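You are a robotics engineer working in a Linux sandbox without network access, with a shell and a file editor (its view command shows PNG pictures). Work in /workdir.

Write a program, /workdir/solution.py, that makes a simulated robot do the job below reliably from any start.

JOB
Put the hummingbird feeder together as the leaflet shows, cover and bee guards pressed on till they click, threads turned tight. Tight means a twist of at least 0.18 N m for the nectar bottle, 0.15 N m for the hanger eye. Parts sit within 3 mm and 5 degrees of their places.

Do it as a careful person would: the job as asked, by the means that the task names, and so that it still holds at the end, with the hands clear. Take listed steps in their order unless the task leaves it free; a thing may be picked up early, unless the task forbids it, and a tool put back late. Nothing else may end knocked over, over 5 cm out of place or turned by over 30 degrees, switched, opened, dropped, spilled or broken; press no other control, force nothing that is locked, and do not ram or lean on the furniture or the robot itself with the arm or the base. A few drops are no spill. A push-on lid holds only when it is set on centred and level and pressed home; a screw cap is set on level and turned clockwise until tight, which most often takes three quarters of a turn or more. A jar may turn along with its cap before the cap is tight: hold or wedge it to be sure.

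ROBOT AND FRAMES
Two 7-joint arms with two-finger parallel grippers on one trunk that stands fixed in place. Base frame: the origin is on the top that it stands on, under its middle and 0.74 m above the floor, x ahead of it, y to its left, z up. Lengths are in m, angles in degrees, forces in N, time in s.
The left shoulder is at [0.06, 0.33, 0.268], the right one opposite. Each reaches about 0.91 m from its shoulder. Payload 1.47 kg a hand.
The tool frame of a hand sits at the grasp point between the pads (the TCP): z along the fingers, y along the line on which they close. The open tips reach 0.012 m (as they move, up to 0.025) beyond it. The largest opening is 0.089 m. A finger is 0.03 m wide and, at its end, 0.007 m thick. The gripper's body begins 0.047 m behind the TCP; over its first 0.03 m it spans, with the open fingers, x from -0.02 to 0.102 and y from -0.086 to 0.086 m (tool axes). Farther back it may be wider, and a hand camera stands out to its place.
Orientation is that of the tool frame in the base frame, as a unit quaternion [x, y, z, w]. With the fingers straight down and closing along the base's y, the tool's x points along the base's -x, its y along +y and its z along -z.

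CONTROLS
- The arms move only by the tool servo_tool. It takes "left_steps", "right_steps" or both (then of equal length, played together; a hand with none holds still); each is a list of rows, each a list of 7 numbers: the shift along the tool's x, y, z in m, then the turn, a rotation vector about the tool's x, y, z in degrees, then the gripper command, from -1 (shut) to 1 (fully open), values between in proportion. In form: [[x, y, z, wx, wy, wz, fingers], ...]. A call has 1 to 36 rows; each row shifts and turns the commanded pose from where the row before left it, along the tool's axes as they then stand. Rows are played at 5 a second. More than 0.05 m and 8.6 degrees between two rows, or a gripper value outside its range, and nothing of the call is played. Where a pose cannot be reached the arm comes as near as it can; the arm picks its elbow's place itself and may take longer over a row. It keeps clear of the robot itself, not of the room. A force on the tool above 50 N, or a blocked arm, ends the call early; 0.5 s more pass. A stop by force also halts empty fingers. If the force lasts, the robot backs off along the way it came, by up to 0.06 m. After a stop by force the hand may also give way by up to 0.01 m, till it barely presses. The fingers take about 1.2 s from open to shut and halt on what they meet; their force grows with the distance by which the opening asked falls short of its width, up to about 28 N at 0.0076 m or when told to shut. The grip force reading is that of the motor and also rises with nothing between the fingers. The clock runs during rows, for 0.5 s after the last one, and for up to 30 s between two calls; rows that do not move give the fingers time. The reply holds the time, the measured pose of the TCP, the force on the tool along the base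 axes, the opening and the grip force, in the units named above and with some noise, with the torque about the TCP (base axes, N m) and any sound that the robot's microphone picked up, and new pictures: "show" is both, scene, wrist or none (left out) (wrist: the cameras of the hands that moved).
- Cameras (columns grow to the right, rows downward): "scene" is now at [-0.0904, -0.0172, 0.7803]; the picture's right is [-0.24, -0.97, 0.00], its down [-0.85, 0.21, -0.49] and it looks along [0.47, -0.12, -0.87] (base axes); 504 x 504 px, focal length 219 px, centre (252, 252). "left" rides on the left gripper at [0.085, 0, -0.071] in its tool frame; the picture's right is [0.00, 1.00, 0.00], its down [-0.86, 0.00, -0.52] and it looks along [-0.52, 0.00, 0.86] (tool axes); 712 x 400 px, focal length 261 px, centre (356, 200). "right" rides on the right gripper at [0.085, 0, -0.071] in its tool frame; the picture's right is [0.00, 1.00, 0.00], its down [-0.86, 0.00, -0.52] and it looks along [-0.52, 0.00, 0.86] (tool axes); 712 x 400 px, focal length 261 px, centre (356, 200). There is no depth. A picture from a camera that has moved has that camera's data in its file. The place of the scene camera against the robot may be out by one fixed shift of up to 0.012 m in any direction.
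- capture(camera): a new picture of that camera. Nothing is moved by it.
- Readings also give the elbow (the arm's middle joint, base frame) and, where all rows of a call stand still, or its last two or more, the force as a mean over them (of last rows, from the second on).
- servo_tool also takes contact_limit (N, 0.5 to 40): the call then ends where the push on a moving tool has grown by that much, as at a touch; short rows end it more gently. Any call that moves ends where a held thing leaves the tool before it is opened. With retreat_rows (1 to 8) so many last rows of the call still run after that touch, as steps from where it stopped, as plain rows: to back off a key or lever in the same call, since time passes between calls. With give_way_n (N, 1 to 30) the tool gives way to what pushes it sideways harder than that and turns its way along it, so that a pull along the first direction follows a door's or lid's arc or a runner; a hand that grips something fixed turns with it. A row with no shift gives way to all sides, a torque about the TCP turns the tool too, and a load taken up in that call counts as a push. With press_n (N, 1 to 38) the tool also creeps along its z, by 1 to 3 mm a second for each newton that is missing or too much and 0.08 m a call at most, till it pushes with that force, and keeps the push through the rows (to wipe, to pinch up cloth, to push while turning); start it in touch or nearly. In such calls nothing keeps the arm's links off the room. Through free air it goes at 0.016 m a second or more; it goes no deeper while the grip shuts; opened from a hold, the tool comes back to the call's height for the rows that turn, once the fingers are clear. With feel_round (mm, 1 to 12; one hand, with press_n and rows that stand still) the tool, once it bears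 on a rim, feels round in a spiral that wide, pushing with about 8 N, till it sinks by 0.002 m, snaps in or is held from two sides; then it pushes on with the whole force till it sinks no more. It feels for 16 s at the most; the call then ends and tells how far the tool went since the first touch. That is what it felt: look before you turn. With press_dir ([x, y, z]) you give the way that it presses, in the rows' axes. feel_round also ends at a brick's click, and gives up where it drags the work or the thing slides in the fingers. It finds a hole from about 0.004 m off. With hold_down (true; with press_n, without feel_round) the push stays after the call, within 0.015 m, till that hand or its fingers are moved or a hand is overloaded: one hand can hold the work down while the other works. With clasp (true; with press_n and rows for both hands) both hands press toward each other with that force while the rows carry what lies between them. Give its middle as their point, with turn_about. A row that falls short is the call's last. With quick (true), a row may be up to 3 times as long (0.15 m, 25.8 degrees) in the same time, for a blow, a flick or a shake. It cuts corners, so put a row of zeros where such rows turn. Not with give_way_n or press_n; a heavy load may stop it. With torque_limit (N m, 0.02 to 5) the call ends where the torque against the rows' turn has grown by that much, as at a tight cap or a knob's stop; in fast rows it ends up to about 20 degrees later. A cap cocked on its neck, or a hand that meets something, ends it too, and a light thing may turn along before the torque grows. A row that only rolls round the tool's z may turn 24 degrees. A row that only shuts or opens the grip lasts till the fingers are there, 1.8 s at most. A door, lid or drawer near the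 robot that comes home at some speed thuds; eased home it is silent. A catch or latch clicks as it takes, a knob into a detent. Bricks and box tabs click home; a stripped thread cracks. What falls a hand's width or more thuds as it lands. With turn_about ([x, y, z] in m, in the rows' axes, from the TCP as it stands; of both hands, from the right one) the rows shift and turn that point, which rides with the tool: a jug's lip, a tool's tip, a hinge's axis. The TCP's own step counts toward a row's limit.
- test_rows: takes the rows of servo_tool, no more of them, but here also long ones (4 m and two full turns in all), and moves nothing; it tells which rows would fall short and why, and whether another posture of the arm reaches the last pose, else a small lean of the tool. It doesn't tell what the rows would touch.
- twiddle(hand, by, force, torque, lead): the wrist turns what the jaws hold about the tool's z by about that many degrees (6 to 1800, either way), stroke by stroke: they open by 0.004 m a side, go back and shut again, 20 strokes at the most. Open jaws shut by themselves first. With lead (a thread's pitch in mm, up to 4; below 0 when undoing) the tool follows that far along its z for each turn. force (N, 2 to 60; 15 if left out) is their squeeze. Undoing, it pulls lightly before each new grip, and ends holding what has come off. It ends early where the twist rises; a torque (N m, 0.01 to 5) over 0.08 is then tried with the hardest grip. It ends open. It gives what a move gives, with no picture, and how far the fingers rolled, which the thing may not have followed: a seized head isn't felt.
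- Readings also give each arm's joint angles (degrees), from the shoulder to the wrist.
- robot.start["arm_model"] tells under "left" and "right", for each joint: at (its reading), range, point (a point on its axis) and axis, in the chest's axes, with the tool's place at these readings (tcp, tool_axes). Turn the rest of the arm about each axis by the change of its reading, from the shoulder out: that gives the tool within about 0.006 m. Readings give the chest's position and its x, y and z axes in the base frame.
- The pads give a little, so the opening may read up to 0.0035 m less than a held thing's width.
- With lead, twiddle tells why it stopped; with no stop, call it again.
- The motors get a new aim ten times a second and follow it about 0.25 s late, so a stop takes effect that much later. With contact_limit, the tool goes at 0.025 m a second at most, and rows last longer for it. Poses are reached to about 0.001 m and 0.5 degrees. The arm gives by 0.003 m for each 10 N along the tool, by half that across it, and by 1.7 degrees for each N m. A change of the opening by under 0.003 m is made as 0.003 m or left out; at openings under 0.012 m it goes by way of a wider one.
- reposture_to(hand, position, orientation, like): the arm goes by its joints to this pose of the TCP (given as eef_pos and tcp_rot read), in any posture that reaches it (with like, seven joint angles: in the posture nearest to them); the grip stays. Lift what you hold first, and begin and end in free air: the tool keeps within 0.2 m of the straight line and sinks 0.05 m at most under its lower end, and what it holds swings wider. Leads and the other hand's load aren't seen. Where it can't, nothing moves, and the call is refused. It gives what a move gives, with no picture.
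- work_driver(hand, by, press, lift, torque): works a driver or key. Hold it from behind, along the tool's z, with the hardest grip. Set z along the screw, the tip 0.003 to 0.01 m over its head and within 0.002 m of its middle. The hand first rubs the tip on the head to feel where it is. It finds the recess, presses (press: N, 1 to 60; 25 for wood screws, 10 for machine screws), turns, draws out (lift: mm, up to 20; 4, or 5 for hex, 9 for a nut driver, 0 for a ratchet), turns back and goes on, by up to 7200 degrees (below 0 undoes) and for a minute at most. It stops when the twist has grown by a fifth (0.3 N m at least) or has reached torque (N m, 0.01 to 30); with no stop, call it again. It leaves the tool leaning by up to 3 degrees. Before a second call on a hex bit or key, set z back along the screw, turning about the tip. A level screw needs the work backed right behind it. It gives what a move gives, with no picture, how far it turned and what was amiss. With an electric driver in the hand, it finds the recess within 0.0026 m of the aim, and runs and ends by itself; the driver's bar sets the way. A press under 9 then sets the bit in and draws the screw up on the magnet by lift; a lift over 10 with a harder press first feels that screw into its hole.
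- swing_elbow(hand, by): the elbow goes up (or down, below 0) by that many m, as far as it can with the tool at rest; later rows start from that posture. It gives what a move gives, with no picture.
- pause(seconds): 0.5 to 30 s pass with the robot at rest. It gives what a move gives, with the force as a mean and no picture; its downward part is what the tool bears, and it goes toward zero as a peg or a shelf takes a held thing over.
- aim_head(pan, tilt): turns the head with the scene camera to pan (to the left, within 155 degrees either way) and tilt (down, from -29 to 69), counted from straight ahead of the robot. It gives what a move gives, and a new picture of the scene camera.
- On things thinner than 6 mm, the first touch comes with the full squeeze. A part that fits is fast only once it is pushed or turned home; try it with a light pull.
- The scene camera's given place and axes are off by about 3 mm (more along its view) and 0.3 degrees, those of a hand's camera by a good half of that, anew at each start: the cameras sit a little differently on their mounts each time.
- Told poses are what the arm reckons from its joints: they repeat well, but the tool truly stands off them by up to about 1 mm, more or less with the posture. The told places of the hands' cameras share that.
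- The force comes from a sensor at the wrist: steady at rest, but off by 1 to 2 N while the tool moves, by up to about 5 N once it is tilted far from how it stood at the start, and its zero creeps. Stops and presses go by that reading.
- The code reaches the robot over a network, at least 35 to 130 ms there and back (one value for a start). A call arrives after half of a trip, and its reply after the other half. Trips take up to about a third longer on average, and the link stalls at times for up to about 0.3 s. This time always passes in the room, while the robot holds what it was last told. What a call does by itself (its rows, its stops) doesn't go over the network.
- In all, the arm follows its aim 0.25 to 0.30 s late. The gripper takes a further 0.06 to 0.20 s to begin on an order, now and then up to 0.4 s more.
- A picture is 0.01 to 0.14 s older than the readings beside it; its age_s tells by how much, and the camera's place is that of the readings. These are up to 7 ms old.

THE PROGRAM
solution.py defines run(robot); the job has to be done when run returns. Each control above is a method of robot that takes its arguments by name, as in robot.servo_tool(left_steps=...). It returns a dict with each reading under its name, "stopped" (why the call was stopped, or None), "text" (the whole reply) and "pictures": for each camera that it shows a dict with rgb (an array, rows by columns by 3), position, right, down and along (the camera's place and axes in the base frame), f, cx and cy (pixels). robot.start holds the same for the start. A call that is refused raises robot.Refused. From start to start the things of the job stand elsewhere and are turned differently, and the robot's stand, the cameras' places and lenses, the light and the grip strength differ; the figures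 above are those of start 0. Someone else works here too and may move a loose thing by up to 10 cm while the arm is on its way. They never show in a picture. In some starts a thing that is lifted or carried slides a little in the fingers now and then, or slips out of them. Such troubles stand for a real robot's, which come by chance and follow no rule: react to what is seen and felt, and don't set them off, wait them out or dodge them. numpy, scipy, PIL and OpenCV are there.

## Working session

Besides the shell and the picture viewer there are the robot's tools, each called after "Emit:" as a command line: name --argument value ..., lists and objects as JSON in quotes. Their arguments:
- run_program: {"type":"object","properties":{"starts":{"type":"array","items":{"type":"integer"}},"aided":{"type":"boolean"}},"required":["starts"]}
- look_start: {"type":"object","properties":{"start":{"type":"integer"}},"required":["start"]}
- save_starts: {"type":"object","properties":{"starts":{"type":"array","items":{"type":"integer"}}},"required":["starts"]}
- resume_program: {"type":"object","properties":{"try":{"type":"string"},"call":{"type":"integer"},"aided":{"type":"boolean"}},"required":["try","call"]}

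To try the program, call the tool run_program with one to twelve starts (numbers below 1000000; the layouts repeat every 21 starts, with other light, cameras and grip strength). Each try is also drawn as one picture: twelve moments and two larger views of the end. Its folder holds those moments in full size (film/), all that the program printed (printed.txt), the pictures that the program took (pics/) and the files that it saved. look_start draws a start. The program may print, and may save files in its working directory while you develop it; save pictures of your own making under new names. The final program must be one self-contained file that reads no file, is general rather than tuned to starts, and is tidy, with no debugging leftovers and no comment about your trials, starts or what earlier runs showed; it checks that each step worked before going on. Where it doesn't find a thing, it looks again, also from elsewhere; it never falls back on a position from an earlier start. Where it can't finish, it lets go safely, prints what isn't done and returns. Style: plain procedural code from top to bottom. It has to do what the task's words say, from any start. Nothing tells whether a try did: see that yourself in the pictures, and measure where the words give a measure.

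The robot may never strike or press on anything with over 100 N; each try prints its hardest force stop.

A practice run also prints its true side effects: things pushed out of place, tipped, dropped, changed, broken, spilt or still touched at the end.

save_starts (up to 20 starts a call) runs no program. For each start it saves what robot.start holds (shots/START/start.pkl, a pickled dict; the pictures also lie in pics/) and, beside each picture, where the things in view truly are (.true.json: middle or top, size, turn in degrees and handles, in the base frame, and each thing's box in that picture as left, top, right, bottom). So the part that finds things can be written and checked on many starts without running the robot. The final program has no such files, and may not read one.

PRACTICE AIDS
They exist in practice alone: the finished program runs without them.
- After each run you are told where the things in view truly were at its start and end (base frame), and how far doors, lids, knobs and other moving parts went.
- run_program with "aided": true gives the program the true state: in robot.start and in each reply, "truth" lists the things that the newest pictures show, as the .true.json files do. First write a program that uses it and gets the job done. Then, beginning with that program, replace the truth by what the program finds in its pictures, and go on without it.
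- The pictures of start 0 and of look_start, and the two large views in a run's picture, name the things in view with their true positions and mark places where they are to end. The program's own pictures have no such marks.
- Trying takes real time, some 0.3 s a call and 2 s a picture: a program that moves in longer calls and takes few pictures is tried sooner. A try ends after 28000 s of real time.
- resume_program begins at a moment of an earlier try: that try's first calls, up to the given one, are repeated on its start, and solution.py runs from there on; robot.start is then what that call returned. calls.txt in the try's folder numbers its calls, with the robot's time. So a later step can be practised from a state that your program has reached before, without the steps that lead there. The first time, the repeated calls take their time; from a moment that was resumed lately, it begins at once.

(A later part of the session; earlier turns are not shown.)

```bash
cd /workdir; python3 -c "
import json,glob,pickle
import numpy as np
from PIL import Image
for s in range(22):
    T=[]
    for c in ['scene','left','right']:
        for t in json.load(open(f'shots/{s}/pics/000_{c}.true.json'))['things']:
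            if not any(u['name']==t['name'] and u['centre']==t['centre'] for u in T): T.append(t)
    st=pickle.load(open(f'shots/{s}/start.pkl','rb'))
    print('---',s, st['left_eef_pos'], st['right_eef_pos'], st['chest position'], st['head pan, tilt'], st['pictures']['scene']['position'], st['pictures']['scene']['f'], st['pictures']['left']['f'])
    names=sorted(set(t['name'] for t in T))
    for n in names:
        print('  ',n, [ (t['centre'][0],t['centre'][1],t['yaw'],t['tilt']) for t in T if t['name']==n], [t['size'] for t in T if t['name']==n][0])
"; python3 -c "import numpy, scipy, cv2, PIL; print(numpy.__version__, scipy.__version__, cv2.__version__, PIL.__version__)"; python3 -c "import matplotlib"; python3 -c "import mujoco"; python3 -c "import torch"; which gcc g++
```

```text
--- 0 [0.3887, 0.0462, 0.2806] [0.4254, -0.419, 0.2435] [0.0001, 0.0001, 0.2678] [-13.9, 60.7] [-0.0904 -0.0172  0.7803] 218.8 261.2
   ant moat [(0.039, -0.171, -146.0, 0)] [0.054, 0.054, 0.014]
   bee guard [(0.422, -0.308, 10.0, 0), (0.505, -0.011, 177.0, 0), (0.927, -0.304, -139.0, 0), (0.647, -0.177, 167.0, 0), (0.522, -0.333, -23.0, 0)] [0.016, 0.016, 0.014]
   feeder basin [(0.509, -0.17, 33.0, 0)] [0.134, 0.134, 0.034]
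   feeder cover [(0.768, -0.245, 148.0, 0)] [0.13, 0.13, 0.036]
   feeder flower [(0.156, -0.229, 169.0, 0), (0.36, -0.286, 151.0, 0), (0.265, -0.281, 80.0, 0), (0.552, -0.028, 5.0, 0)] [0.029, 0.028, 0.008]
   hanger eye [(0.781, -0.028, -66.0, 90)] [0.031, 0.022, 0.054]
   leaflet [(0.28, 0.132, 5.0, 0)] [0.42, 0.193, 0.265]
   nectar bottle [(0.655, 0.048, -119.0, 90)] [0.052, 0.052, 0.151]
   perch ring [(0.288, -0.11, -87.0, 0)] [0.181, 0.181, 0.012]
--- 1 [0.4443, 0.1303, 0.2423] [0.5496, -0.3296, 0.2424] [0.0001, -0.0001, 0.2682] [-6.8, 65.4] [-0.0952 -0.0077  0.7747] 218.9 261.2
   ant moat [(0.615, -0.551, -27.0, 0)] [0.054, 0.054, 0.014]
   bee guard [(0.321, 0.139, 89.0, 0), (0.374, 0.034, 8.0, 0)] [0.016, 0.016, 0.014]
   feeder basin [(0.313, -0.165, 45.0, 0)] [0.134, 0.134, 0.034]
   feeder cover [(0.085, -0.146, -46.0, 0)] [0.13, 0.13, 0.036]
   feeder flower [(0.59, -0.229, 142.0, 0), (0.516, -0.16, -122.0, 0), (0.491, -0.536, -96.0, 0), (0.421, 0.015, 114.0, 0), (0.213, -0.238, -117.0, 0)] [0.029, 0.028, 0.008]
   hanger eye [(0.292, 0.021, -141.0, 90)] [0.031, 0.022, 0.054]
   leaflet [(0.247, -0.546, 130.0, 0)] [0.42, 0.193, 0.265]
   nectar bottle [(0.081, 0.167, 99.0, 90)] [0.052, 0.052, 0.151]
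   perch ring [(0.445, -0.325, 15.0, 0)] [0.181, 0.181, 0.012]
--- 2 [0.359, 0.2921, 0.3492] [0.3901, 0.0299, 0.3032] [0.0001, 0.0001, 0.268] [18.6, 60.6] [-0.0919  0.023   0.7805] 212.6 261.2
   ant moat [(0.876, 0.193, -107.0, 0)] [0.054, 0.054, 0.014]
   bee guard [(0.51, 0.278, -34.0, 0), (0.386, 0.238, -28.0, 0), (0.376, 0.157, 72.0, 0)] [0.016, 0.016, 0.014]
   feeder basin [(0.349, 0.042, -158.0, 0)] [0.134, 0.134, 0.034]
   feeder cover [(0.131, 0.168, -95.0, 0)] [0.13, 0.13, 0.036]
   feeder flower [(0.74, 0.353, -77.0, 0), (0.801, 0.056, 178.0, 0), (0.647, 0.286, 136.0, 0), (0.505, 0.213, -12.0, 0), (0.322, 0.25, 14.0, 0)] [0.029, 0.028, 0.008]
   hanger eye [(0.194, 0.383, -95.0, 90)] [0.031, 0.022, 0.054]
   leaflet [(0.698, -0.158, -175.0, 0)] [0.42, 0.193, 0.265]
   nectar bottle [(0.24, 0.249, 93.0, 90)] [0.052, 0.052, 0.151]
   perch ring [(0.642, 0.122, 170.0, 0)] [0.181, 0.181, 0.012]
--- 3 [0.5044, -0.0101, 0.3033] [0.3786, -0.517, 0.3221] [-0.0001, 0.0, 0.268] [-30.6, 62.2] [-0.1    -0.0355  0.7785] 236.0 261.2
   ant moat [(0.092, 0.057, 51.0, 0)] [0.054, 0.054, 0.014]
   bee guard [(0.604, -0.327, -18.0, 0), (0.621, -0.384, -19.0, 0), (0.513, -0.481, 41.0, 0), (0.346, -0.51, -71.0, 0), (0.407, -0.504, -138.0, 0)] [0.016, 0.016, 0.014]
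   feeder basin [(0.213, -0.46, -147.0, 0)] [0.134, 0.134, 0.034]
   feeder cover [(0.474, -0.274, -165.0, 0)] [0.13, 0.13, 0.036]
   feeder flower [(-0.017, -0.201, -123.0, 0), (0.055, -0.206, 166.0, 0), (0.174, -0.238, -11.0, 0), (0.129, -0.052, -179.0, 0), (0.306, -0.346, -160.0, 0)] [0.029, 0.028, 0.008]
   hanger eye [(0.492, -0.742, -78.0, 90)] [0.031, 0.022, 0.054]
   nectar bottle [(0.697, -0.621, -161.0, 90)] [0.052, 0.052, 0.151]
   perch ring [(0.291, -0.127, -160.0, 0)] [0.181, 0.181, 0.012]
--- 4 [0.3998, 0.2329, 0.2666] [0.4304, -0.1711, 0.2741] [0.0, -0.0001, 0.268] [6.8, 68.7] [-0.1002  0.0072  0.771 ] 255.3 261.2
   ant moat [(0.615, -0.177, -89.0, 0)] [0.054, 0.054, 0.014]
   bee guard [(0.533, -0.016, 169.0, 0)] [0.016, 0.016, 0.014]
   feeder basin [(0.32, -0.088, 134.0, 0)] [0.134, 0.134, 0.034]
   feeder cover [(0.138, -0.184, 173.0, 0)] [0.13, 0.13, 0.036]
   feeder flower [(0.664, -0.265, 24.0, 0), (0.567, -0.056, -57.0, 0), (0.458, -0.108, -86.0, 0), (0.726, -0.419, 29.0, 0), (0.229, -0.022, -10.0, 0)] [0.029, 0.028, 0.008]
   hanger eye [(0.263, 0.095, -145.0, 90)] [0.031, 0.022, 0.054]
   leaflet [(0.288, -0.502, 138.0, 0)] [0.42, 0.193, 0.265]
   nectar bottle [(-0.055, 0.245, -154.0, 90)] [0.052, 0.052, 0.151]
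   perch ring [(0.427, -0.294, -148.0, 0)] [0.181, 0.181, 0.012]
--- 5 [0.3855, 0.0691, 0.2863] [0.461, -0.2342, 0.2943] [0.0002, 0.0001, 0.2679] [-8.8, 57.6] [-0.0851 -0.0116  0.7843] 256.3 261.2
   ant moat [(0.783, -0.488, 17.0, 0)] [0.054, 0.054, 0.014]
   bee guard [(0.467, 0.084, -89.0, 0), (0.403, 0.063, 138.0, 0), (0.306, 0.233, 16.0, 0), (0.208, 0.221, -135.0, 0)] [0.016, 0.016, 0.014]
   feeder basin [(0.56, -0.054, -71.0, 0)] [0.134, 0.134, 0.034]
   feeder cover [(0.3, 0.027, 140.0, 0)] [0.13, 0.13, 0.036]
   feeder flower [(0.802, -0.264, -55.0, 0), (0.787, -0.344, -92.0, 0), (0.688, -0.388, 16.0, 0), (0.584, -0.215, 49.0, 0), (0.681, -0.203, 102.0, 0)] [0.029, 0.028, 0.008]
   hanger eye [(0.232, -0.153, 93.0, 90)] [0.031, 0.022, 0.054]
   leaflet [(0.295, -0.525, 148.0, 0)] [0.42, 0.193, 0.265]
   nectar bottle [(0.373, -0.139, 49.0, 90)] [0.052, 0.052, 0.151]
   perch ring [(0.508, -0.335, 142.0, 0)] [0.181, 0.181, 0.012]
--- 6 [0.4627, 0.008, 0.2788] [0.371, -0.4233, 0.3291] [0.0001, -0.0001, 0.2681] [-12.8, 59.6] [-0.0886 -0.0162  0.7817] 223.4 261.2
   ant moat [(0.617, -0.454, 171.0, 0)] [0.054, 0.054, 0.014]
   bee guard [(0.483, 0.017, 80.0, 0), (0.376, 0.017, 50.0, 0)] [0.016, 0.016, 0.014]
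   feeder basin [(0.331, -0.176, 123.0, 0)] [0.134, 0.134, 0.034]
   feeder cover [(0.27, 0.062, -44.0, 0)] [0.13, 0.13, 0.036]
   feeder flower [(0.499, -0.103, 65.0, 0), (0.799, -0.394, -22.0, 0), (0.599, -0.138, -160.0, 0), (0.665, -0.206, 40.0, 0), (0.696, -0.358, -112.0, 0)] [0.029, 0.028, 0.008]
   hanger eye [(0.094, 0.137, -139.0, 90)] [0.031, 0.022, 0.054]
   leaflet [(0.352, -0.517, 134.0, 0)] [0.42, 0.193, 0.265]
   nectar bottle [(0.162, -0.121, -130.0, 90)] [0.052, 0.052, 0.151]
   perch ring [(0.495, -0.322, 135.0, 0)] [0.181, 0.181, 0.012]
--- 7 [0.3743, 0.1161, 0.3108] [0.3795, -0.2647, 0.3284] [-0.0002, 0.0001, 0.2678] [-15.6, 64.1] [-0.0954 -0.018   0.7762] 235.3 261.2
   ant moat [(0.594, -0.454, 104.0, 0)] [0.054, 0.054, 0.014]
   bee guard [(0.406, -0.212, 99.0, 0)] [0.016, 0.016, 0.014]
   feeder basin [(0.33, -0.115, 42.0, 0)] [0.134, 0.134, 0.034]
   feeder cover [(0.118, -0.174, 143.0, 0)] [0.13, 0.13, 0.036]
   feeder flower [(0.632, -0.22, 71.0, 0), (0.692, -0.259, -85.0, 0), (0.393, 0.004, -80.0, 0), (0.353, 0.106, 179.0, 0), (0.521, -0.138, -47.0, 0)] [0.029, 0.028, 0.008]
   hanger eye [(0.22, 0.1, -13.0, 90)] [0.031, 0.022, 0.054]
   leaflet [(0.315, -0.556, 139.0, 0)] [0.42, 0.193, 0.265]
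   nectar bottle [(0.282, 0.01, 50.0, 90)] [0.052, 0.052, 0.151]
   perch ring [(0.477, -0.354, -40.0, 0)] [0.181, 0.181, 0.012]
--- 8 [0.3399, 0.3138, 0.3483] [0.5151, -0.0119, 0.2594] [-0.0, 0.0, 0.2679] [18.7, 58.6] [-0.0894  0.0239  0.783 ] 229.9 261.2
   ant moat [(0.864, 0.29, 93.0, 0)] [0.054, 0.054, 0.014]
   bee guard [(0.412, 0.261, 141.0, 0), (0.255, 0.365, 97.0, 0), (0.335, 0.304, -169.0, 0)] [0.016, 0.016, 0.014]
   feeder basin [(0.44, 0.153, -171.0, 0)] [0.134, 0.134, 0.034]
   feeder cover [(0.232, 0.192, -3.0, 0)] [0.13, 0.13, 0.036]
   feeder flower [(0.626, 0.341, -38.0, 0), (0.814, 0.214, -112.0, 0), (0.535, 0.265, 117.0, 0), (0.738, 0.3, -36.0, 0), (0.34, 0.357, 114.0, 0)] [0.029, 0.028, 0.008]
   hanger eye [(0.294, -0.033, -126.0, 90)] [0.031, 0.022, 0.054]
   leaflet [(0.579, -0.209, 166.0, 0)] [0.42, 0.193, 0.265]
   nectar bottle [(0.168, 0.009, 6.0, 90)] [0.052, 0.052, 0.151]
   perch ring [(0.654, 0.11, -105.0, 0)] [0.181, 0.181, 0.012]
--- 9 [0.4095, 0.4156, 0.3283] [0.4596, 0.0548, 0.2401] [-0.0, -0.0001, 0.268] [17.2, 63.3] [-0.0948  0.0202  0.7771] 235.5 261.2
   ant moat [(0.692, 0.227, 110.0, 0)] [0.054, 0.054, 0.014]
   feeder basin [(0.411, 0.197, 24.0, 0)] [0.134, 0.134, 0.034]
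   feeder cover [(0.305, -0.075, 4.0, 0)] [0.13, 0.13, 0.036]
   feeder flower [(0.758, 0.119, 118.0, 0), (0.757, 0.055, -177.0, 0), (0.705, 0.339, -175.0, 0), (0.49, 0.342, 153.0, 0)] [0.029, 0.028, 0.008]
   hanger eye [(0.105, -0.03, 140.0, 90)] [0.031, 0.022, 0.054]
   leaflet [(0.661, -0.165, 171.0, 0)] [0.42, 0.193, 0.265]
   nectar bottle [(0.012, 0.205, 143.0, 90)] [0.052, 0.052, 0.151]
   perch ring [(0.62, 0.078, 178.0, 0)] [0.181, 0.181, 0.012]
--- 10 [0.3705, 0.4942, 0.3192] [0.4596, 0.0541, 0.2642] [-0.0001, 0.0001, 0.2681] [20.3, 67.9] [-0.1023  0.0214  0.7719] 215.8 261.2
   ant moat [(0.669, 0.072, -91.0, 0)] [0.054, 0.054, 0.014]
   bee guard [(0.278, 0.368, 83.0, 0), (0.267, 0.266, -120.0, 0)] [0.016, 0.016, 0.014]
   feeder basin [(0.309, 0.127, 174.0, 0)] [0.134, 0.134, 0.034]
   feeder cover [(-0.11, 0.262, -48.0, 0)] [0.13, 0.13, 0.036]
   feeder flower [(0.598, 0.267, 131.0, 0), (0.786, 0.218, 38.0, 0), (0.426, 0.348, 28.0, 0), (0.36, 0.247, 88.0, 0), (0.758, 0.285, 8.0, 0)] [0.029, 0.028, 0.008]
   hanger eye [(0.151, 0.19, -64.0, 90)] [0.031, 0.022, 0.054]
   leaflet [(0.497, -0.129, 176.0, 0)] [0.42, 0.193, 0.265]
   nectar bottle [(-0.177, 0.059, 90.0, 90)] [0.052, 0.052, 0.151]
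   perch ring [(0.519, 0.132, -178.0, 0)] [0.181, 0.181, 0.012]
--- 11 [0.4625, 0.009, 0.2638] [0.3897, -0.5086, 0.2879] [0.0002, 0.0001, 0.2679] [-16.7, 59.3] [-0.0896 -0.0212  0.782 ] 199.4 261.2
   ant moat [(0.078, -0.192, -2.0, 0)] [0.054, 0.054, 0.014]
   bee guard [(0.714, -0.241, 80.0, 0), (0.545, -0.362, 94.0, 0), (0.574, -0.064, -162.0, 0), (0.746, -0.143, 91.0, 0), (0.497, -0.343, -31.0, 0)] [0.016, 0.016, 0.014]
   feeder basin [(0.476, -0.186, -19.0, 0)] [0.134, 0.134, 0.034]
   feeder cover [(0.698, -0.036, 99.0, 0)] [0.13, 0.13, 0.036]
   feeder flower [(0.309, -0.32, 78.0, 0), (0.359, -0.38, -50.0, 0), (0.448, -0.34, -39.0, 0), (0.44, -0.062, -50.0, 0), (0.205, -0.253, 83.0, 0)] [0.029, 0.028, 0.008]
   hanger eye [(0.619, -0.294, -24.0, 90)] [0.031, 0.022, 0.054]
   nectar bottle [(0.871, -0.058, 78.0, 90)] [0.052, 0.052, 0.151]
   perch ring [(0.277, -0.114, 5.0, 0)] [0.181, 0.181, 0.012]
--- 12 [0.398, 0.4151, 0.341] [0.4629, -0.0, 0.2728] [0.0, -0.0, 0.268] [17.9, 67.9] [-0.1014  0.019   0.7719] 250.7 261.2
   ant moat [(0.345, -0.295, 48.0, 0)] [0.054, 0.054, 0.014]
   bee guard [(0.403, 0.15, 158.0, 0), (0.369, 0.452, -119.0, 0)] [0.016, 0.016, 0.014]
   feeder basin [(0.217, 0.192, 179.0, 0)] [0.134, 0.134, 0.034]
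   feeder cover [(0.241, 0.373, 66.0, 0)] [0.13, 0.13, 0.036]
   feeder flower [(0.399, -0.023, 11.0, 0), (0.031, -0.147, 162.0, 0), (0.206, -0.217, 83.0, 0), (0.379, 0.079, -122.0, 0), (0.089, 0.17, 13.0, 0)] [0.029, 0.028, 0.008]
   hanger eye [(0.397, 0.278, -68.0, 90)] [0.031, 0.022, 0.054]
   nectar bottle [(0.28, 0.525, -163.0, 90)] [0.052, 0.052, 0.151]
   perch ring [(0.238, -0.035, 179.0, 0)] [0.181, 0.181, 0.012]
--- 13 [0.4369, 0.1531, 0.2928] [0.4283, -0.1748, 0.2809] [-0.0, -0.0, 0.2681] [-2.2, 63.6] [-0.0923 -0.0026  0.7767] 193.5 261.2
   ant moat [(0.57, -0.421, -160.0, 0)] [0.054, 0.054, 0.014]
   bee guard [(0.318, 0.166, -126.0, 0), (0.444, 0.139, 140.0, 0)] [0.016, 0.016, 0.014]
   feeder basin [(0.394, -0.079, -135.0, 0)] [0.134, 0.134, 0.034]
   feeder cover [(0.128, -0.186, 169.0, 0)] [0.13, 0.13, 0.036]
   feeder flower [(0.529, 0.039, -86.0, 0), (0.702, -0.335, -5.0, 0), (0.479, -0.018, -27.0, 0), (0.731, -0.234, 82.0, 0), (0.375, 0.118, -131.0, 0)] [0.029, 0.028, 0.008]
   hanger eye [(0.093, 0.05, -27.0, 90)] [0.031, 0.022, 0.054]
   leaflet [(0.379, -0.514, 139.0, 0)] [0.42, 0.193, 0.265]
   nectar bottle [(0.252, 0.011, -12.0, 90)] [0.052, 0.052, 0.151]
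   perch ring [(0.522, -0.23, -147.0, 0)] [0.181, 0.181, 0.012]
--- 14 [0.387, 0.0661, 0.2863] [0.4706, -0.4376, 0.3406] [-0.0, 0.0, 0.2679] [-11.3, 59.8] [-0.0885 -0.0143  0.7815] 217.1 261.2
   ant moat [(0.685, -0.165, 50.0, 0)] [0.054, 0.054, 0.014]
   bee guard [(0.514, -0.163, -121.0, 0), (0.381, 0.192, 22.0, 0), (0.656, -0.064, -48.0, 0), (0.299, 0.121, -140.0, 0)] [0.016, 0.016, 0.014]
   feeder basin [(0.403, -0.203, -141.0, 0)] [0.134, 0.134, 0.034]
   feeder cover [(0.248, -0.124, -139.0, 0)] [0.13, 0.13, 0.036]
   feeder flower [(0.63, -0.475, -162.0, 0), (0.598, -0.121, 19.0, 0), (0.461, -0.075, -94.0, 0), (0.671, -0.416, 112.0, 0), (0.707, -0.344, -99.0, 0)] [0.029, 0.028, 0.008]
   hanger eye [(0.493, 0.064, 23.0, 90)] [0.031, 0.022, 0.054]
   leaflet [(0.389, -0.526, 135.0, 0)] [0.42, 0.193, 0.265]
   nectar bottle [(0.171, 0.057, 115.0, 90)] [0.052, 0.052, 0.151]
   perch ring [(0.569, -0.3, -44.0, 0)] [0.181, 0.181, 0.012]
--- 15 [0.4624, -0.0163, 0.3204] [0.3893, -0.4767, 0.2916] [0.0001, 0.0001, 0.2682] [-11.4, 61.9] [-0.0913 -0.0139  0.7788] 259.3 261.2
   ant moat [(0.528, -0.502, -22.0, 0)] [0.054, 0.054, 0.014]
   bee guard [(0.432, -0.198, 119.0, 0), (0.515, -0.067, 169.0, 0), (0.435, -0.053, 55.0, 0), (0.381, 0.048, -153.0, 0)] [0.016, 0.016, 0.014]
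   feeder basin [(0.309, -0.188, 44.0, 0)] [0.134, 0.134, 0.034]
   feeder cover [(0.12, -0.09, -45.0, 0)] [0.13, 0.13, 0.036]
   feeder flower [(0.454, -0.154, 102.0, 0), (0.678, -0.368, 78.0, 0), (0.562, -0.166, -44.0, 0), (0.714, -0.246, -44.0, 0), (0.651, -0.295, -120.0, 0)] [0.029, 0.028, 0.008]
   hanger eye [(0.325, -0.008, -139.0, 90)] [0.031, 0.022, 0.054]
   leaflet [(0.318, -0.589, 116.0, 0)] [0.42, 0.193, 0.265]
   nectar bottle [(0.139, 0.132, -38.0, 90)] [0.052, 0.052, 0.151]
   perch ring [(0.46, -0.339, 135.0, 0)] [0.181, 0.181, 0.012]
--- 16 [0.389, 0.0468, 0.3107] [0.2369, -0.6891, 0.3279] [-0.0001, 0.0002, 0.268] [-23.5, 69.2] [-0.1053 -0.0237  0.7706] 256.6 261.2
   ant moat [(0.269, -0.359, 48.0, 0)] [0.054, 0.054, 0.014]
   bee guard [(0.285, 0.105, 44.0, 0), (0.357, -0.191, -2.0, 0), (0.303, 0.161, -131.0, 0), (0.337, 0.016, 79.0, 0), (0.281, 0.02, 163.0, 0)] [0.016, 0.016, 0.014]
   feeder basin [(0.2, -0.152, 101.0, 0)] [0.134, 0.134, 0.034]
   feeder cover [(0.173, 0.046, 171.0, 0)] [0.13, 0.13, 0.036]
   feeder flower [(0.274, -0.661, -10.0, 0), (0.087, -0.218, 158.0, 0), (0.131, -0.658, -166.0, 0), (0.333, -0.475, -115.0, 0), (0.186, -0.275, -31.0, 0)] [0.029, 0.028, 0.008]
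   hanger eye [(0.051, 0.157, -54.0, 90)] [0.031, 0.022, 0.054]
   nectar bottle [(0.187, 0.21, -24.0, 90)] [0.052, 0.052, 0.151]
   perch ring [(0.109, -0.496, 6.0, 0)] [0.181, 0.181, 0.012]
--- 17 [0.4041, 0.2254, 0.2713] [0.3648, -0.142, 0.3424] [-0.0001, 0.0003, 0.2679] [-8.7, 65.1] [-0.0951 -0.0099  0.7751] 202.4 261.2
   ant moat [(0.647, -0.477, -60.0, 0)] [0.054, 0.054, 0.014]
   bee guard [(0.503, -0.02, 28.0, 0), (0.427, 0.137, 175.0, 0), (0.399, 0.045, -13.0, 0)] [0.016, 0.016, 0.014]
   feeder basin [(0.381, -0.12, 110.0, 0)] [0.134, 0.134, 0.034]
   feeder cover [(0.171, -0.002, -140.0, 0)] [0.13, 0.13, 0.036]
   feeder flower [(0.814, -0.269, -10.0, 0), (0.626, -0.101, -136.0, 0), (0.452, 0.031, 153.0, 0), (0.557, -0.087, 90.0, 0), (0.476, 0.097, -123.0, 0)] [0.029, 0.028, 0.008]
   hanger eye [(0.338, 0.047, 155.0, 90)] [0.031, 0.022, 0.054]
   leaflet [(0.327, -0.462, 131.0, 0)] [0.42, 0.193, 0.265]
   nectar bottle [(0.03, 0.156, 26.0, 90)] [0.052, 0.052, 0.151]
   perch ring [(0.578, -0.295, 33.0, 0)] [0.181, 0.181, 0.012]
--- 18 [0.3839, 0.077, 0.2994] [0.3933, -0.2424, 0.3255] [-0.0001, 0.0001, 0.2679] [-0.2, 60.5] [-8.810e-02 -2.000e-04  7.805e-01] 216.2 261.2
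   ant moat [(0.774, -0.264, 32.0, 0)] [0.054, 0.054, 0.014]
   bee guard [(0.338, 0.179, -70.0, 0), (0.444, 0.038, 4.0, 0), (0.482, -0.011, 164.0, 0)] [0.016, 0.016, 0.014]
   feeder basin [(0.392, -0.111, -134.0, 0)] [0.134, 0.134, 0.034]
   feeder cover [(0.283, 0.027, 38.0, 0)] [0.13, 0.13, 0.036]
   feeder flower [(0.619, -0.408, -133.0, 0), (0.663, -0.316, 23.0, 0), (0.633, -0.159, 64.0, 0), (0.524, -0.061, -42.0, 0), (0.684, -0.242, 18.0, 0)] [0.029, 0.028, 0.008]
   hanger eye [(0.375, 0.227, 167.0, 90)] [0.031, 0.022, 0.054]
   leaflet [(0.321, -0.519, 150.0, 0)] [0.42, 0.193, 0.265]
   nectar bottle [(0.183, 0.28, 65.0, 90)] [0.052, 0.052, 0.151]
   perch ring [(0.504, -0.274, -146.0, 0)] [0.181, 0.181, 0.012]
--- 19 [0.3728, 0.1203, 0.3448] [0.4456, -0.2753, 0.3] [-0.0002, -0.0001, 0.268] [4.6, 64.8] [-0.0942  0.0053  0.7754] 210.3 261.2
   ant moat [(0.594, -0.389, 125.0, 0)] [0.054, 0.054, 0.014]
   bee guard [(0.405, 0.145, -86.0, 0), (0.384, 0.193, -53.0, 0), (0.463, -0.016, 46.0, 0), (0.432, 0.06, 33.0, 0)] [0.016, 0.016, 0.014]
   feeder basin [(0.381, -0.106, 132.0, 0)] [0.134, 0.134, 0.034]
   feeder cover [(0.261, 0.032, 53.0, 0)] [0.13, 0.13, 0.036]
   feeder flower [(0.742, -0.266, -148.0, 0), (0.571, -0.122, 108.0, 0), (0.533, -0.052, 4.0, 0), (0.722, -0.346, 62.0, 0), (0.645, -0.204, 9.0, 0)] [0.029, 0.028, 0.008]
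   hanger eye [(0.107, 0.14, 68.0, 90)] [0.031, 0.022, 0.054]
   leaflet [(0.401, -0.498, 133.0, 0)] [0.42, 0.193, 0.265]
   nectar bottle [(0.23, 0.269, 106.0, 90)] [0.052, 0.052, 0.151]
   perch ring [(0.493, -0.278, -133.0, 0)] [0.181, 0.181, 0.012]
--- 20 [0.3857, 0.0685, 0.3015] [0.4323, -0.3646, 0.2821] [0.0001, 0.0, 0.2679] [-13.7, 63.7] [-0.0942 -0.016   0.7767] 243.1 261.2
   ant moat [(0.556, -0.492, 179.0, 0)] [0.054, 0.054, 0.014]
   bee guard [(0.335, 0.013, -71.0, 0), (0.474, -0.11, -115.0, 0), (0.095, 0.223, 95.0, 0), (0.433, -0.085, 37.0, 0), (-0.048, 0.138, -149.0, 0)] [0.016, 0.016, 0.014]
   feeder basin [(0.322, -0.166, -48.0, 0)] [0.134, 0.134, 0.034]
   feeder cover [(0.122, -0.128, 41.0, 0)] [0.13, 0.13, 0.036]
   feeder flower [(0.67, -0.275, 170.0, 0), (0.598, -0.396, 79.0, 0), (0.735, -0.353, -130.0, 0), (0.618, -0.124, 94.0, 0), (0.47, -0.05, 57.0, 0)] [0.029, 0.028, 0.008]
   hanger eye [(0.149, 0.096, 91.0, 90)] [0.031, 0.022, 0.054]
   nectar bottle [(0.243, -0.003, -44.0, 90)] [0.052, 0.052, 0.151]
   perch ring [(0.466, -0.308, 148.0, 0)] [0.181, 0.181, 0.012]
--- 21 [0.4595, 0.0586, 0.2655] [0.3989, -0.3644, 0.3224] [-0.0001, -0.0, 0.2678] [-14.9, 61.0] [-0.0911 -0.0184  0.7799] 254.0 261.2
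   ant moat [(0.039, -0.171, -146.0, 0)] [0.054, 0.054, 0.014]
   bee guard [(0.422, -0.308, 10.0, 0), (0.505, -0.011, 177.0, 0), (0.927, -0.304, -139.0, 0), (0.647, -0.177, 167.0, 0), (0.522, -0.333, -23.0, 0)] [0.016, 0.016, 0.014]
   feeder basin [(0.509, -0.17, 33.0, 0)] [0.134, 0.134, 0.034]
   feeder cover [(0.768, -0.245, 148.0, 0)] [0.13, 0.13, 0.036]
   feeder flower [(0.156, -0.229, 169.0, 0), (0.265, -0.377, 72.0, 0), (0.36, -0.286, 151.0, 0), (0.265, -0.281, 80.0, 0), (0.552, -0.028, 5.0, 0)] [0.029, 0.028, 0.008]
   hanger eye [(0.781, -0.028, -66.0, 90)] [0.031, 0.022, 0.054]
   nectar bottle [(0.655, 0.048, -119.0, 90)] [0.052, 0.052, 0.151]
   perch ring [(0.288, -0.11, -87.0, 0)] [0.181, 0.181, 0.012]
2.3.5 1.16.1 4.12.0 12.3.0Traceback (most recent call last):
  File "<string>", line 1, in <module>
    import matplotlib
ModuleNotFoundError: No module named 'matplotlib'
Traceback (most recent call last):
  File "<string>", line 1, in <module>
    import torch
ModuleNotFoundError: No module named 'torch'
which: no gcc in (/usr/local/sbin:/usr/local/bin:/usr/sbin:/usr/bin:/sbin:/bin)
which: no g++ in (/usr/local/sbin:/usr/local/bin:/usr/sbin:/usr/bin:/sbin:/bin)
```

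```bash
cd /workdir; mkdir -p tmp; python3 -c "
from PIL import Image
for k,(a,b) in enumerate([(0,12),(12,21)]):
    M=Image.new('RGB',(504*4,504*3))
    for i,s in enumerate(range(a,b)):
        M.paste(Image.open(f'shots/{s}/pics/000_scene.png'),(504*(i%4),504*(i//4)))
    M.save(f'tmp/m{k}.png')
"
```

```text
(no output)
```

View /workdir/tmp/m0.png

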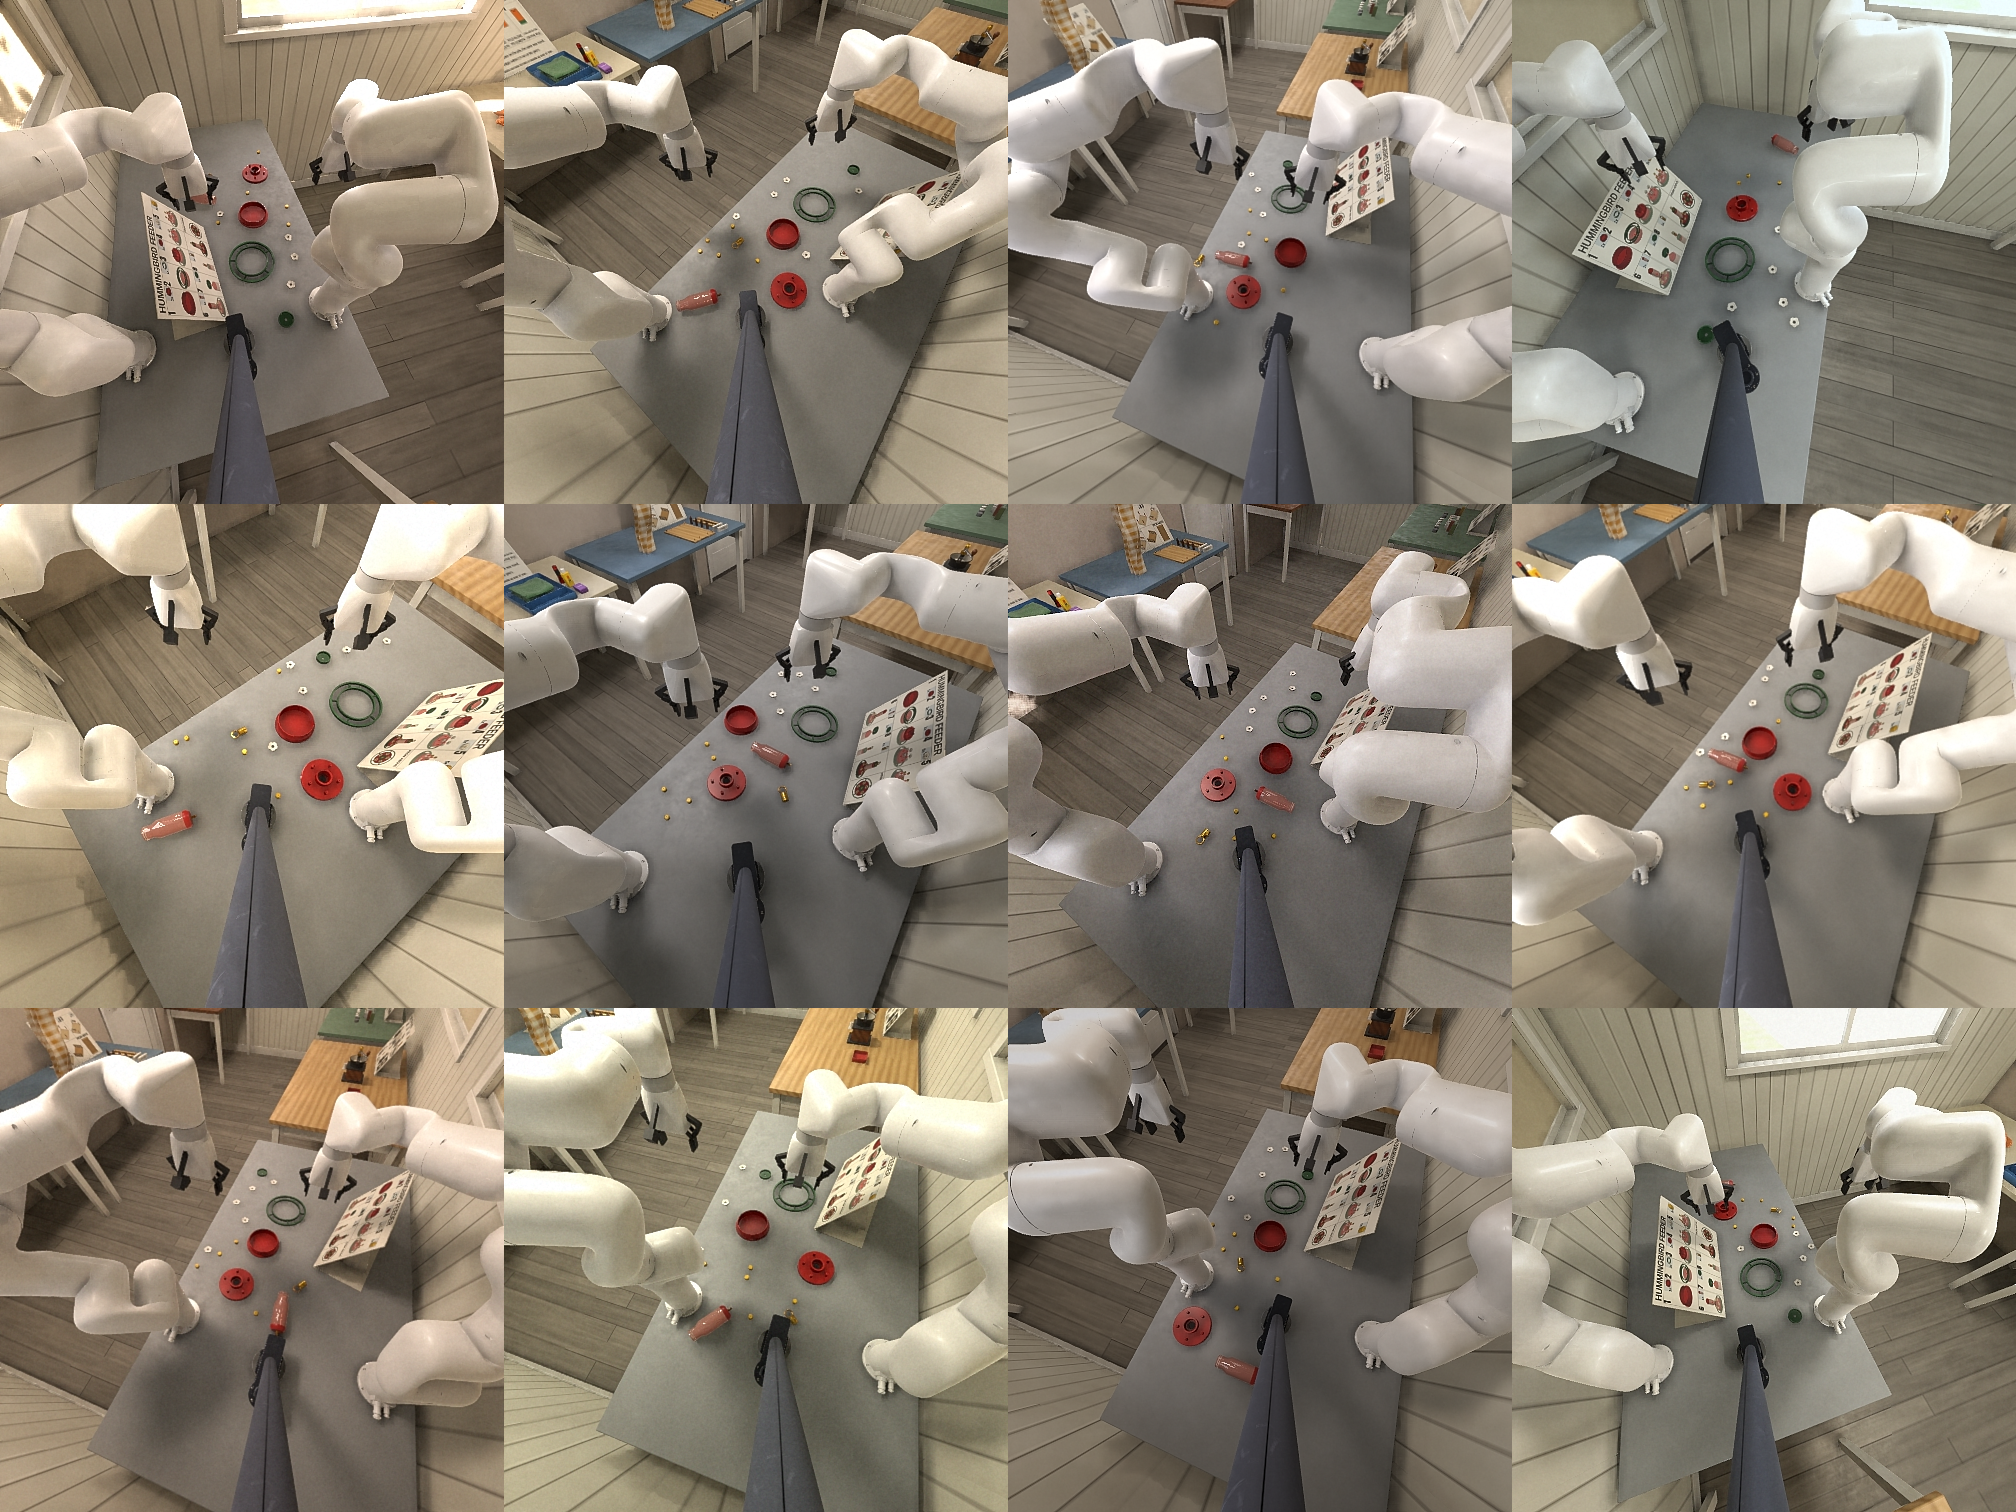

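```bash
mkdir -p /workdir/dev; cd /workdir/dev; cat > base0.py <<'EOF'
import numpy as np, cv2, time, os, sys
from scipy.spatial.transform import Rotation as Rot

def pose(r, h):
    return np.array(r[h+'_eef_pos'], float), Rot.from_quat(r[h+'_tcp_rot']).as_matrix()

def down(yaw):
    # tool z down; yaw = direction of tool x in the base frame (deg)
    c, s = np.cos(np.radians(yaw)), np.sin(np.radians(yaw))
    x = np.array([c, s, 0.]); z = np.array([0, 0, -1.])
    return np.column_stack([x, np.cross(z, x), z])

def rows_to(p, R, p1, R1, g, step=0.045, turn=8.0):
    rv = Rot.from_matrix(R.T @ R1).as_rotvec()
    n = int(max(1, np.ceil(np.linalg.norm(p1-p)/step), np.ceil(np.degrees(np.linalg.norm(rv))/turn)))
    rows = []
    for i in range(n):
        Ri = R @ Rot.from_rotvec(rv*i/n).as_matrix()
        rows.append([*(Ri.T @ (p1-p)/n), *np.degrees(rv/n), g])
    return [[float(v) for v in r] for r in rows]

class S: pass

def init(robot):
    S.robot = robot; S.r = robot.start; S.g = {'left': 1., 'right': 1.}

def move(h, p1, R1=None, g=None, step=0.045, turn=8.0, **kw):
    p, R = pose(S.r, h)
    if R1 is None: R1 = R
    if g is not None: S.g[h] = g
    rows = rows_to(p, R, np.array(p1, float), R1, S.g[h], step, turn)
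    while rows:
        S.r = S.robot.servo_tool(**{h+'_steps': rows[:36]}, **kw)
        rows = rows[36:]
        if S.r['stopped']:
            print('stopped:', S.r['stopped']); break
    return S.r

CAMP = np.array([0.085, 0, -0.071])
def cam_pose(c, along, right):
    along = np.array(along, float); along /= np.linalg.norm(along)
    right = np.array(right, float); right -= along*(right@along); right /= np.linalg.norm(right)
    dn = np.cross(along, right)
    Z = -0.5165*dn + 0.8562*along; Z /= np.linalg.norm(Z)
    R = np.column_stack([np.cross(right, Z), right, Z])
    return np.array(c) - R @ CAMP, R
EOF
cat > e1.py <<'EOF'
def run(robot):
    init(robot)
    print(os.getcwd(), [m for m in dir(robot) if not m.startswith('_')])
    t0=time.time()
    move('left', [0.5, 0.3, 0.42])
    print(S.r['text'], time.time()-t0)
    c, s = np.cos(np.radians(5)), np.sin(np.radians(5))
    u = np.array([c, s, 0]); v = np.array([-s, c, 0])
    n = -0.81*v + np.array([0, 0, .59]); up = 0.59*v + np.array([0,0,.81])
    ctr = np.array([0.28, 0.132, 0.133])
    for d, a, b in [(0.30, 0, 0), (0.19, -0.09, 0.04), (0.19, 0.1, 0.04), (0.19, 0.1, -0.07), (0.19, -0.09, -0.07)]:
        p, R = cam_pose(ctr + d*n + a*u + b*up, -n, -u)
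        print(p, R)
        t0=time.time()
        move('right', p, R)
        t1=time.time()
        r = robot.capture(camera='right')
        print(r['text'], t1-t0, time.time()-t1)
EOF
cat base0.py e1.py > ../solution.py
```

```text
(no output)
```

Emit:
run_program --starts '[0]' --aided true

```text
start 0: the program ran to its end; ended at 14 s after 11 calls; force stops 0; side effects: none; picture: runs/004_start0/film.png
truly, at the start (base frame, m): feeder basin middle [0.509, -0.17, 0.017], turned 33.0 degrees; perch ring middle [0.288, -0.11, 0.006], turned -87.0 degrees; feeder flower middle [0.156, -0.229, 0.004], turned 169.0 degrees; feeder flower middle [0.36, -0.286, 0.004], turned 151.0 degrees; feeder flower middle [0.265, -0.281, 0.004], turned 80.0 degrees; feeder flower middle [0.552, -0.028, 0.004], turned 5.0 degrees; ant moat middle [0.039, -0.171, 0.007], turned -146.0 degrees; feeder cover middle [0.768, -0.245, 0.018], turned 148.0 degrees; bee guard middle [0.422, -0.308, 0.007], turned 10.0 degrees; bee guard middle [0.505, -0.011, 0.007], turned 177.0 degrees; bee guard middle [0.927, -0.304, 0.007], turned -139.0 degrees; bee guard middle [0.647, -0.177, 0.007], turned 167.0 degrees; bee guard middle [0.522, -0.333, 0.007], turned -23.0 degrees; nectar bottle middle [0.655, 0.048, 0.026], turned -119.0 degrees; hanger eye middle [0.781, -0.028, 0.011], turned -66.0 degrees; leaflet middle [0.28, 0.132, 0.133], turned 5.0 degrees
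truly, at the end (base frame, m): feeder basin middle [0.509, -0.17, 0.017], turned 33.0 degrees; perch ring middle [0.288, -0.11, 0.006], turned -87.0 degrees; feeder flower middle [0.36, -0.286, 0.004], turned 151.0 degrees; feeder flower middle [0.265, -0.281, 0.004], turned 80.0 degrees; feeder flower middle [0.552, -0.028, 0.004], turned 5.0 degrees; ant moat middle [0.039, -0.171, 0.007], turned -146.0 degrees; feeder cover middle [0.768, -0.245, 0.018], turned 148.0 degrees; bee guard middle [0.422, -0.308, 0.007], turned 10.0 degrees; bee guard middle [0.505, -0.011, 0.007], turned 177.0 degrees; bee guard middle [0.522, -0.333, 0.007], turned -23.0 degrees; nectar bottle middle [0.655, 0.048, 0.026], turned -119.0 degrees; hanger eye middle [0.781, -0.028, 0.011], turned -66.0 degrees; leaflet middle [0.28, 0.132, 0.133], turned 5.0 degrees
/workdir/runs/004_start0 ['Refused', 'start']
t: 2.0
left_eef_pos: [0.4999, 0.3006, 0.4194]
left_tcp_rot: [0.001, 1.0, -0.001, 0.0]
left_wrist_force: [0.0, 0.1, 0.0]
left_ft_torque: [-0.01, 0.01, 0.01]
left_gripper_width: 0.0888
left_grasp_force: 0.0
left_joint angles: [25.3, -4.8, -20.1, 90.4, -1.5, 94.2, -174.9]
left_elbow: [0.0899, 0.3362, 0.564]
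right_eef_pos: [0.4254, -0.419, 0.2435]
right_tcp_rot: [-0.002, 1.0, -0.001, 0.0]
right_wrist_force: [0.1, 0.0, -0.1]
right_ft_torque: [0.0, 0.02, 0.0]
right_gripper_width: 0.0888
right_grasp_force: 0.0
right_joint angles: [-60.7, -25.5, 41.2, 132.6, 17.7, 68.1, 150.7]
right_elbow: [0.0461, -0.234, 0.5501]
left joints allow a turn about the tool's z of: [0.0, -350.0]
chest position: [0.0001, 0.0001, 0.2678]
chest axes: [[1.0, 0.0, 0.0], [0.0, 1.0, 0.0], [0.0, 0.0, 1.0]]
head pan, tilt: [-13.9, 60.7] 1.7512657642364502
[ 0.29195    -0.00458913  0.27754242] [[ 8.03278310e-02 -9.96194698e-01 -3.38166093e-02]
 [-9.18151310e-01 -8.71557427e-02  3.86525612e-01]
 [-3.88002078e-01 -7.96809620e-18 -9.21658498e-01]]
taken 2.787989377975464 1.1706807613372803
[0.19247003 0.09983799 0.24504242] [[ 8.03278310e-02 -9.96194698e-01 -3.38166093e-02]
 [-9.18151310e-01 -8.71557427e-02  3.86525612e-01]
 [-3.88002078e-01 -7.96809620e-18 -9.21658498e-01]]
taken 1.9005792140960693 0.6730871200561523
[0.38174702 0.11639758 0.24504242] [[ 8.03278310e-02 -9.96194698e-01 -3.38166093e-02]
 [-9.18151310e-01 -8.71557427e-02  3.86525612e-01]
 [-3.88002078e-01 -7.96809620e-18 -9.21658498e-01]]
taken 1.5130577087402344 0.6163163185119629
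[0.38740343 0.05174455 0.15594242] [[ 8.03278310e-02 -9.96194698e-01 -3.38166093e-02]
 [-9.18151310e-01 -8.71557427e-02  3.86525612e-01]
 [-3.88002078e-01 -7.96809620e-18 -9.21658498e-01]]
taken 0.8510801792144775 0.816129207611084
[0.19812643 0.03518496 0.15594242] [[ 8.03278310e-02 -9.96194698e-01 -3.38166093e-02]
 [-9.18151310e-01 -8.71557427e-02  3.86525612e-01]
 [-3.88002078e-01 -7.96809620e-18 -9.21658498e-01]]
taken 1.4564263820648193 0.6565971374511719
```

```bash
cd /workdir; ls runs/004_start0 runs/004_start0/pics; cat runs/004_start0/calls.txt; python3 -c "
from PIL import Image
import glob
f=sorted(glob.glob('runs/004_start0/pics/*right.png'))
print(f)
M=Image.new('RGB',(712*2,400*2))
for i,k in enumerate([2,3,5,4]):
    M.paste(Image.open(f[k]).rotate(180),(712*(i%2),400*(i//2)))
M.resize((712*3,1200),Image.LANCZOS).save('tmp/a.png')
Image.open(f[1]).rotate(180).resize((712*2,800),Image.LANCZOS).save('tmp/b.png')
"
```

```text
runs/004_start0:
calls.txt
film
film.png
pics
printed.txt
solution.py

runs/004_start0/pics:
000_left.json
000_left.png
000_right.json
000_right.png
000_scene.json
000_scene.png
004_right.json
004_right.png
006_right.json
006_right.png
008_right.json
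008_right.png
011_right.json
011_right.png
013_right.json
013_right.png
1 2.0 s servo_tool
2 5.3 s servo_tool
3 5.4 s capture
4 7.6 s servo_tool
5 7.8 s capture
6 9.4 s servo_tool
7 9.5 s capture
8 10.8 s servo_tool
9 10.9 s capture
10 13.3 s servo_tool
11 13.5 s capture
['runs/004_start0/pics/000_right.png', 'runs/004_start0/pics/004_right.png', 'runs/004_start0/pics/006_right.png', 'runs/004_start0/pics/008_right.png', 'runs/004_start0/pics/011_right.png', 'runs/004_start0/pics/013_right.png']
```

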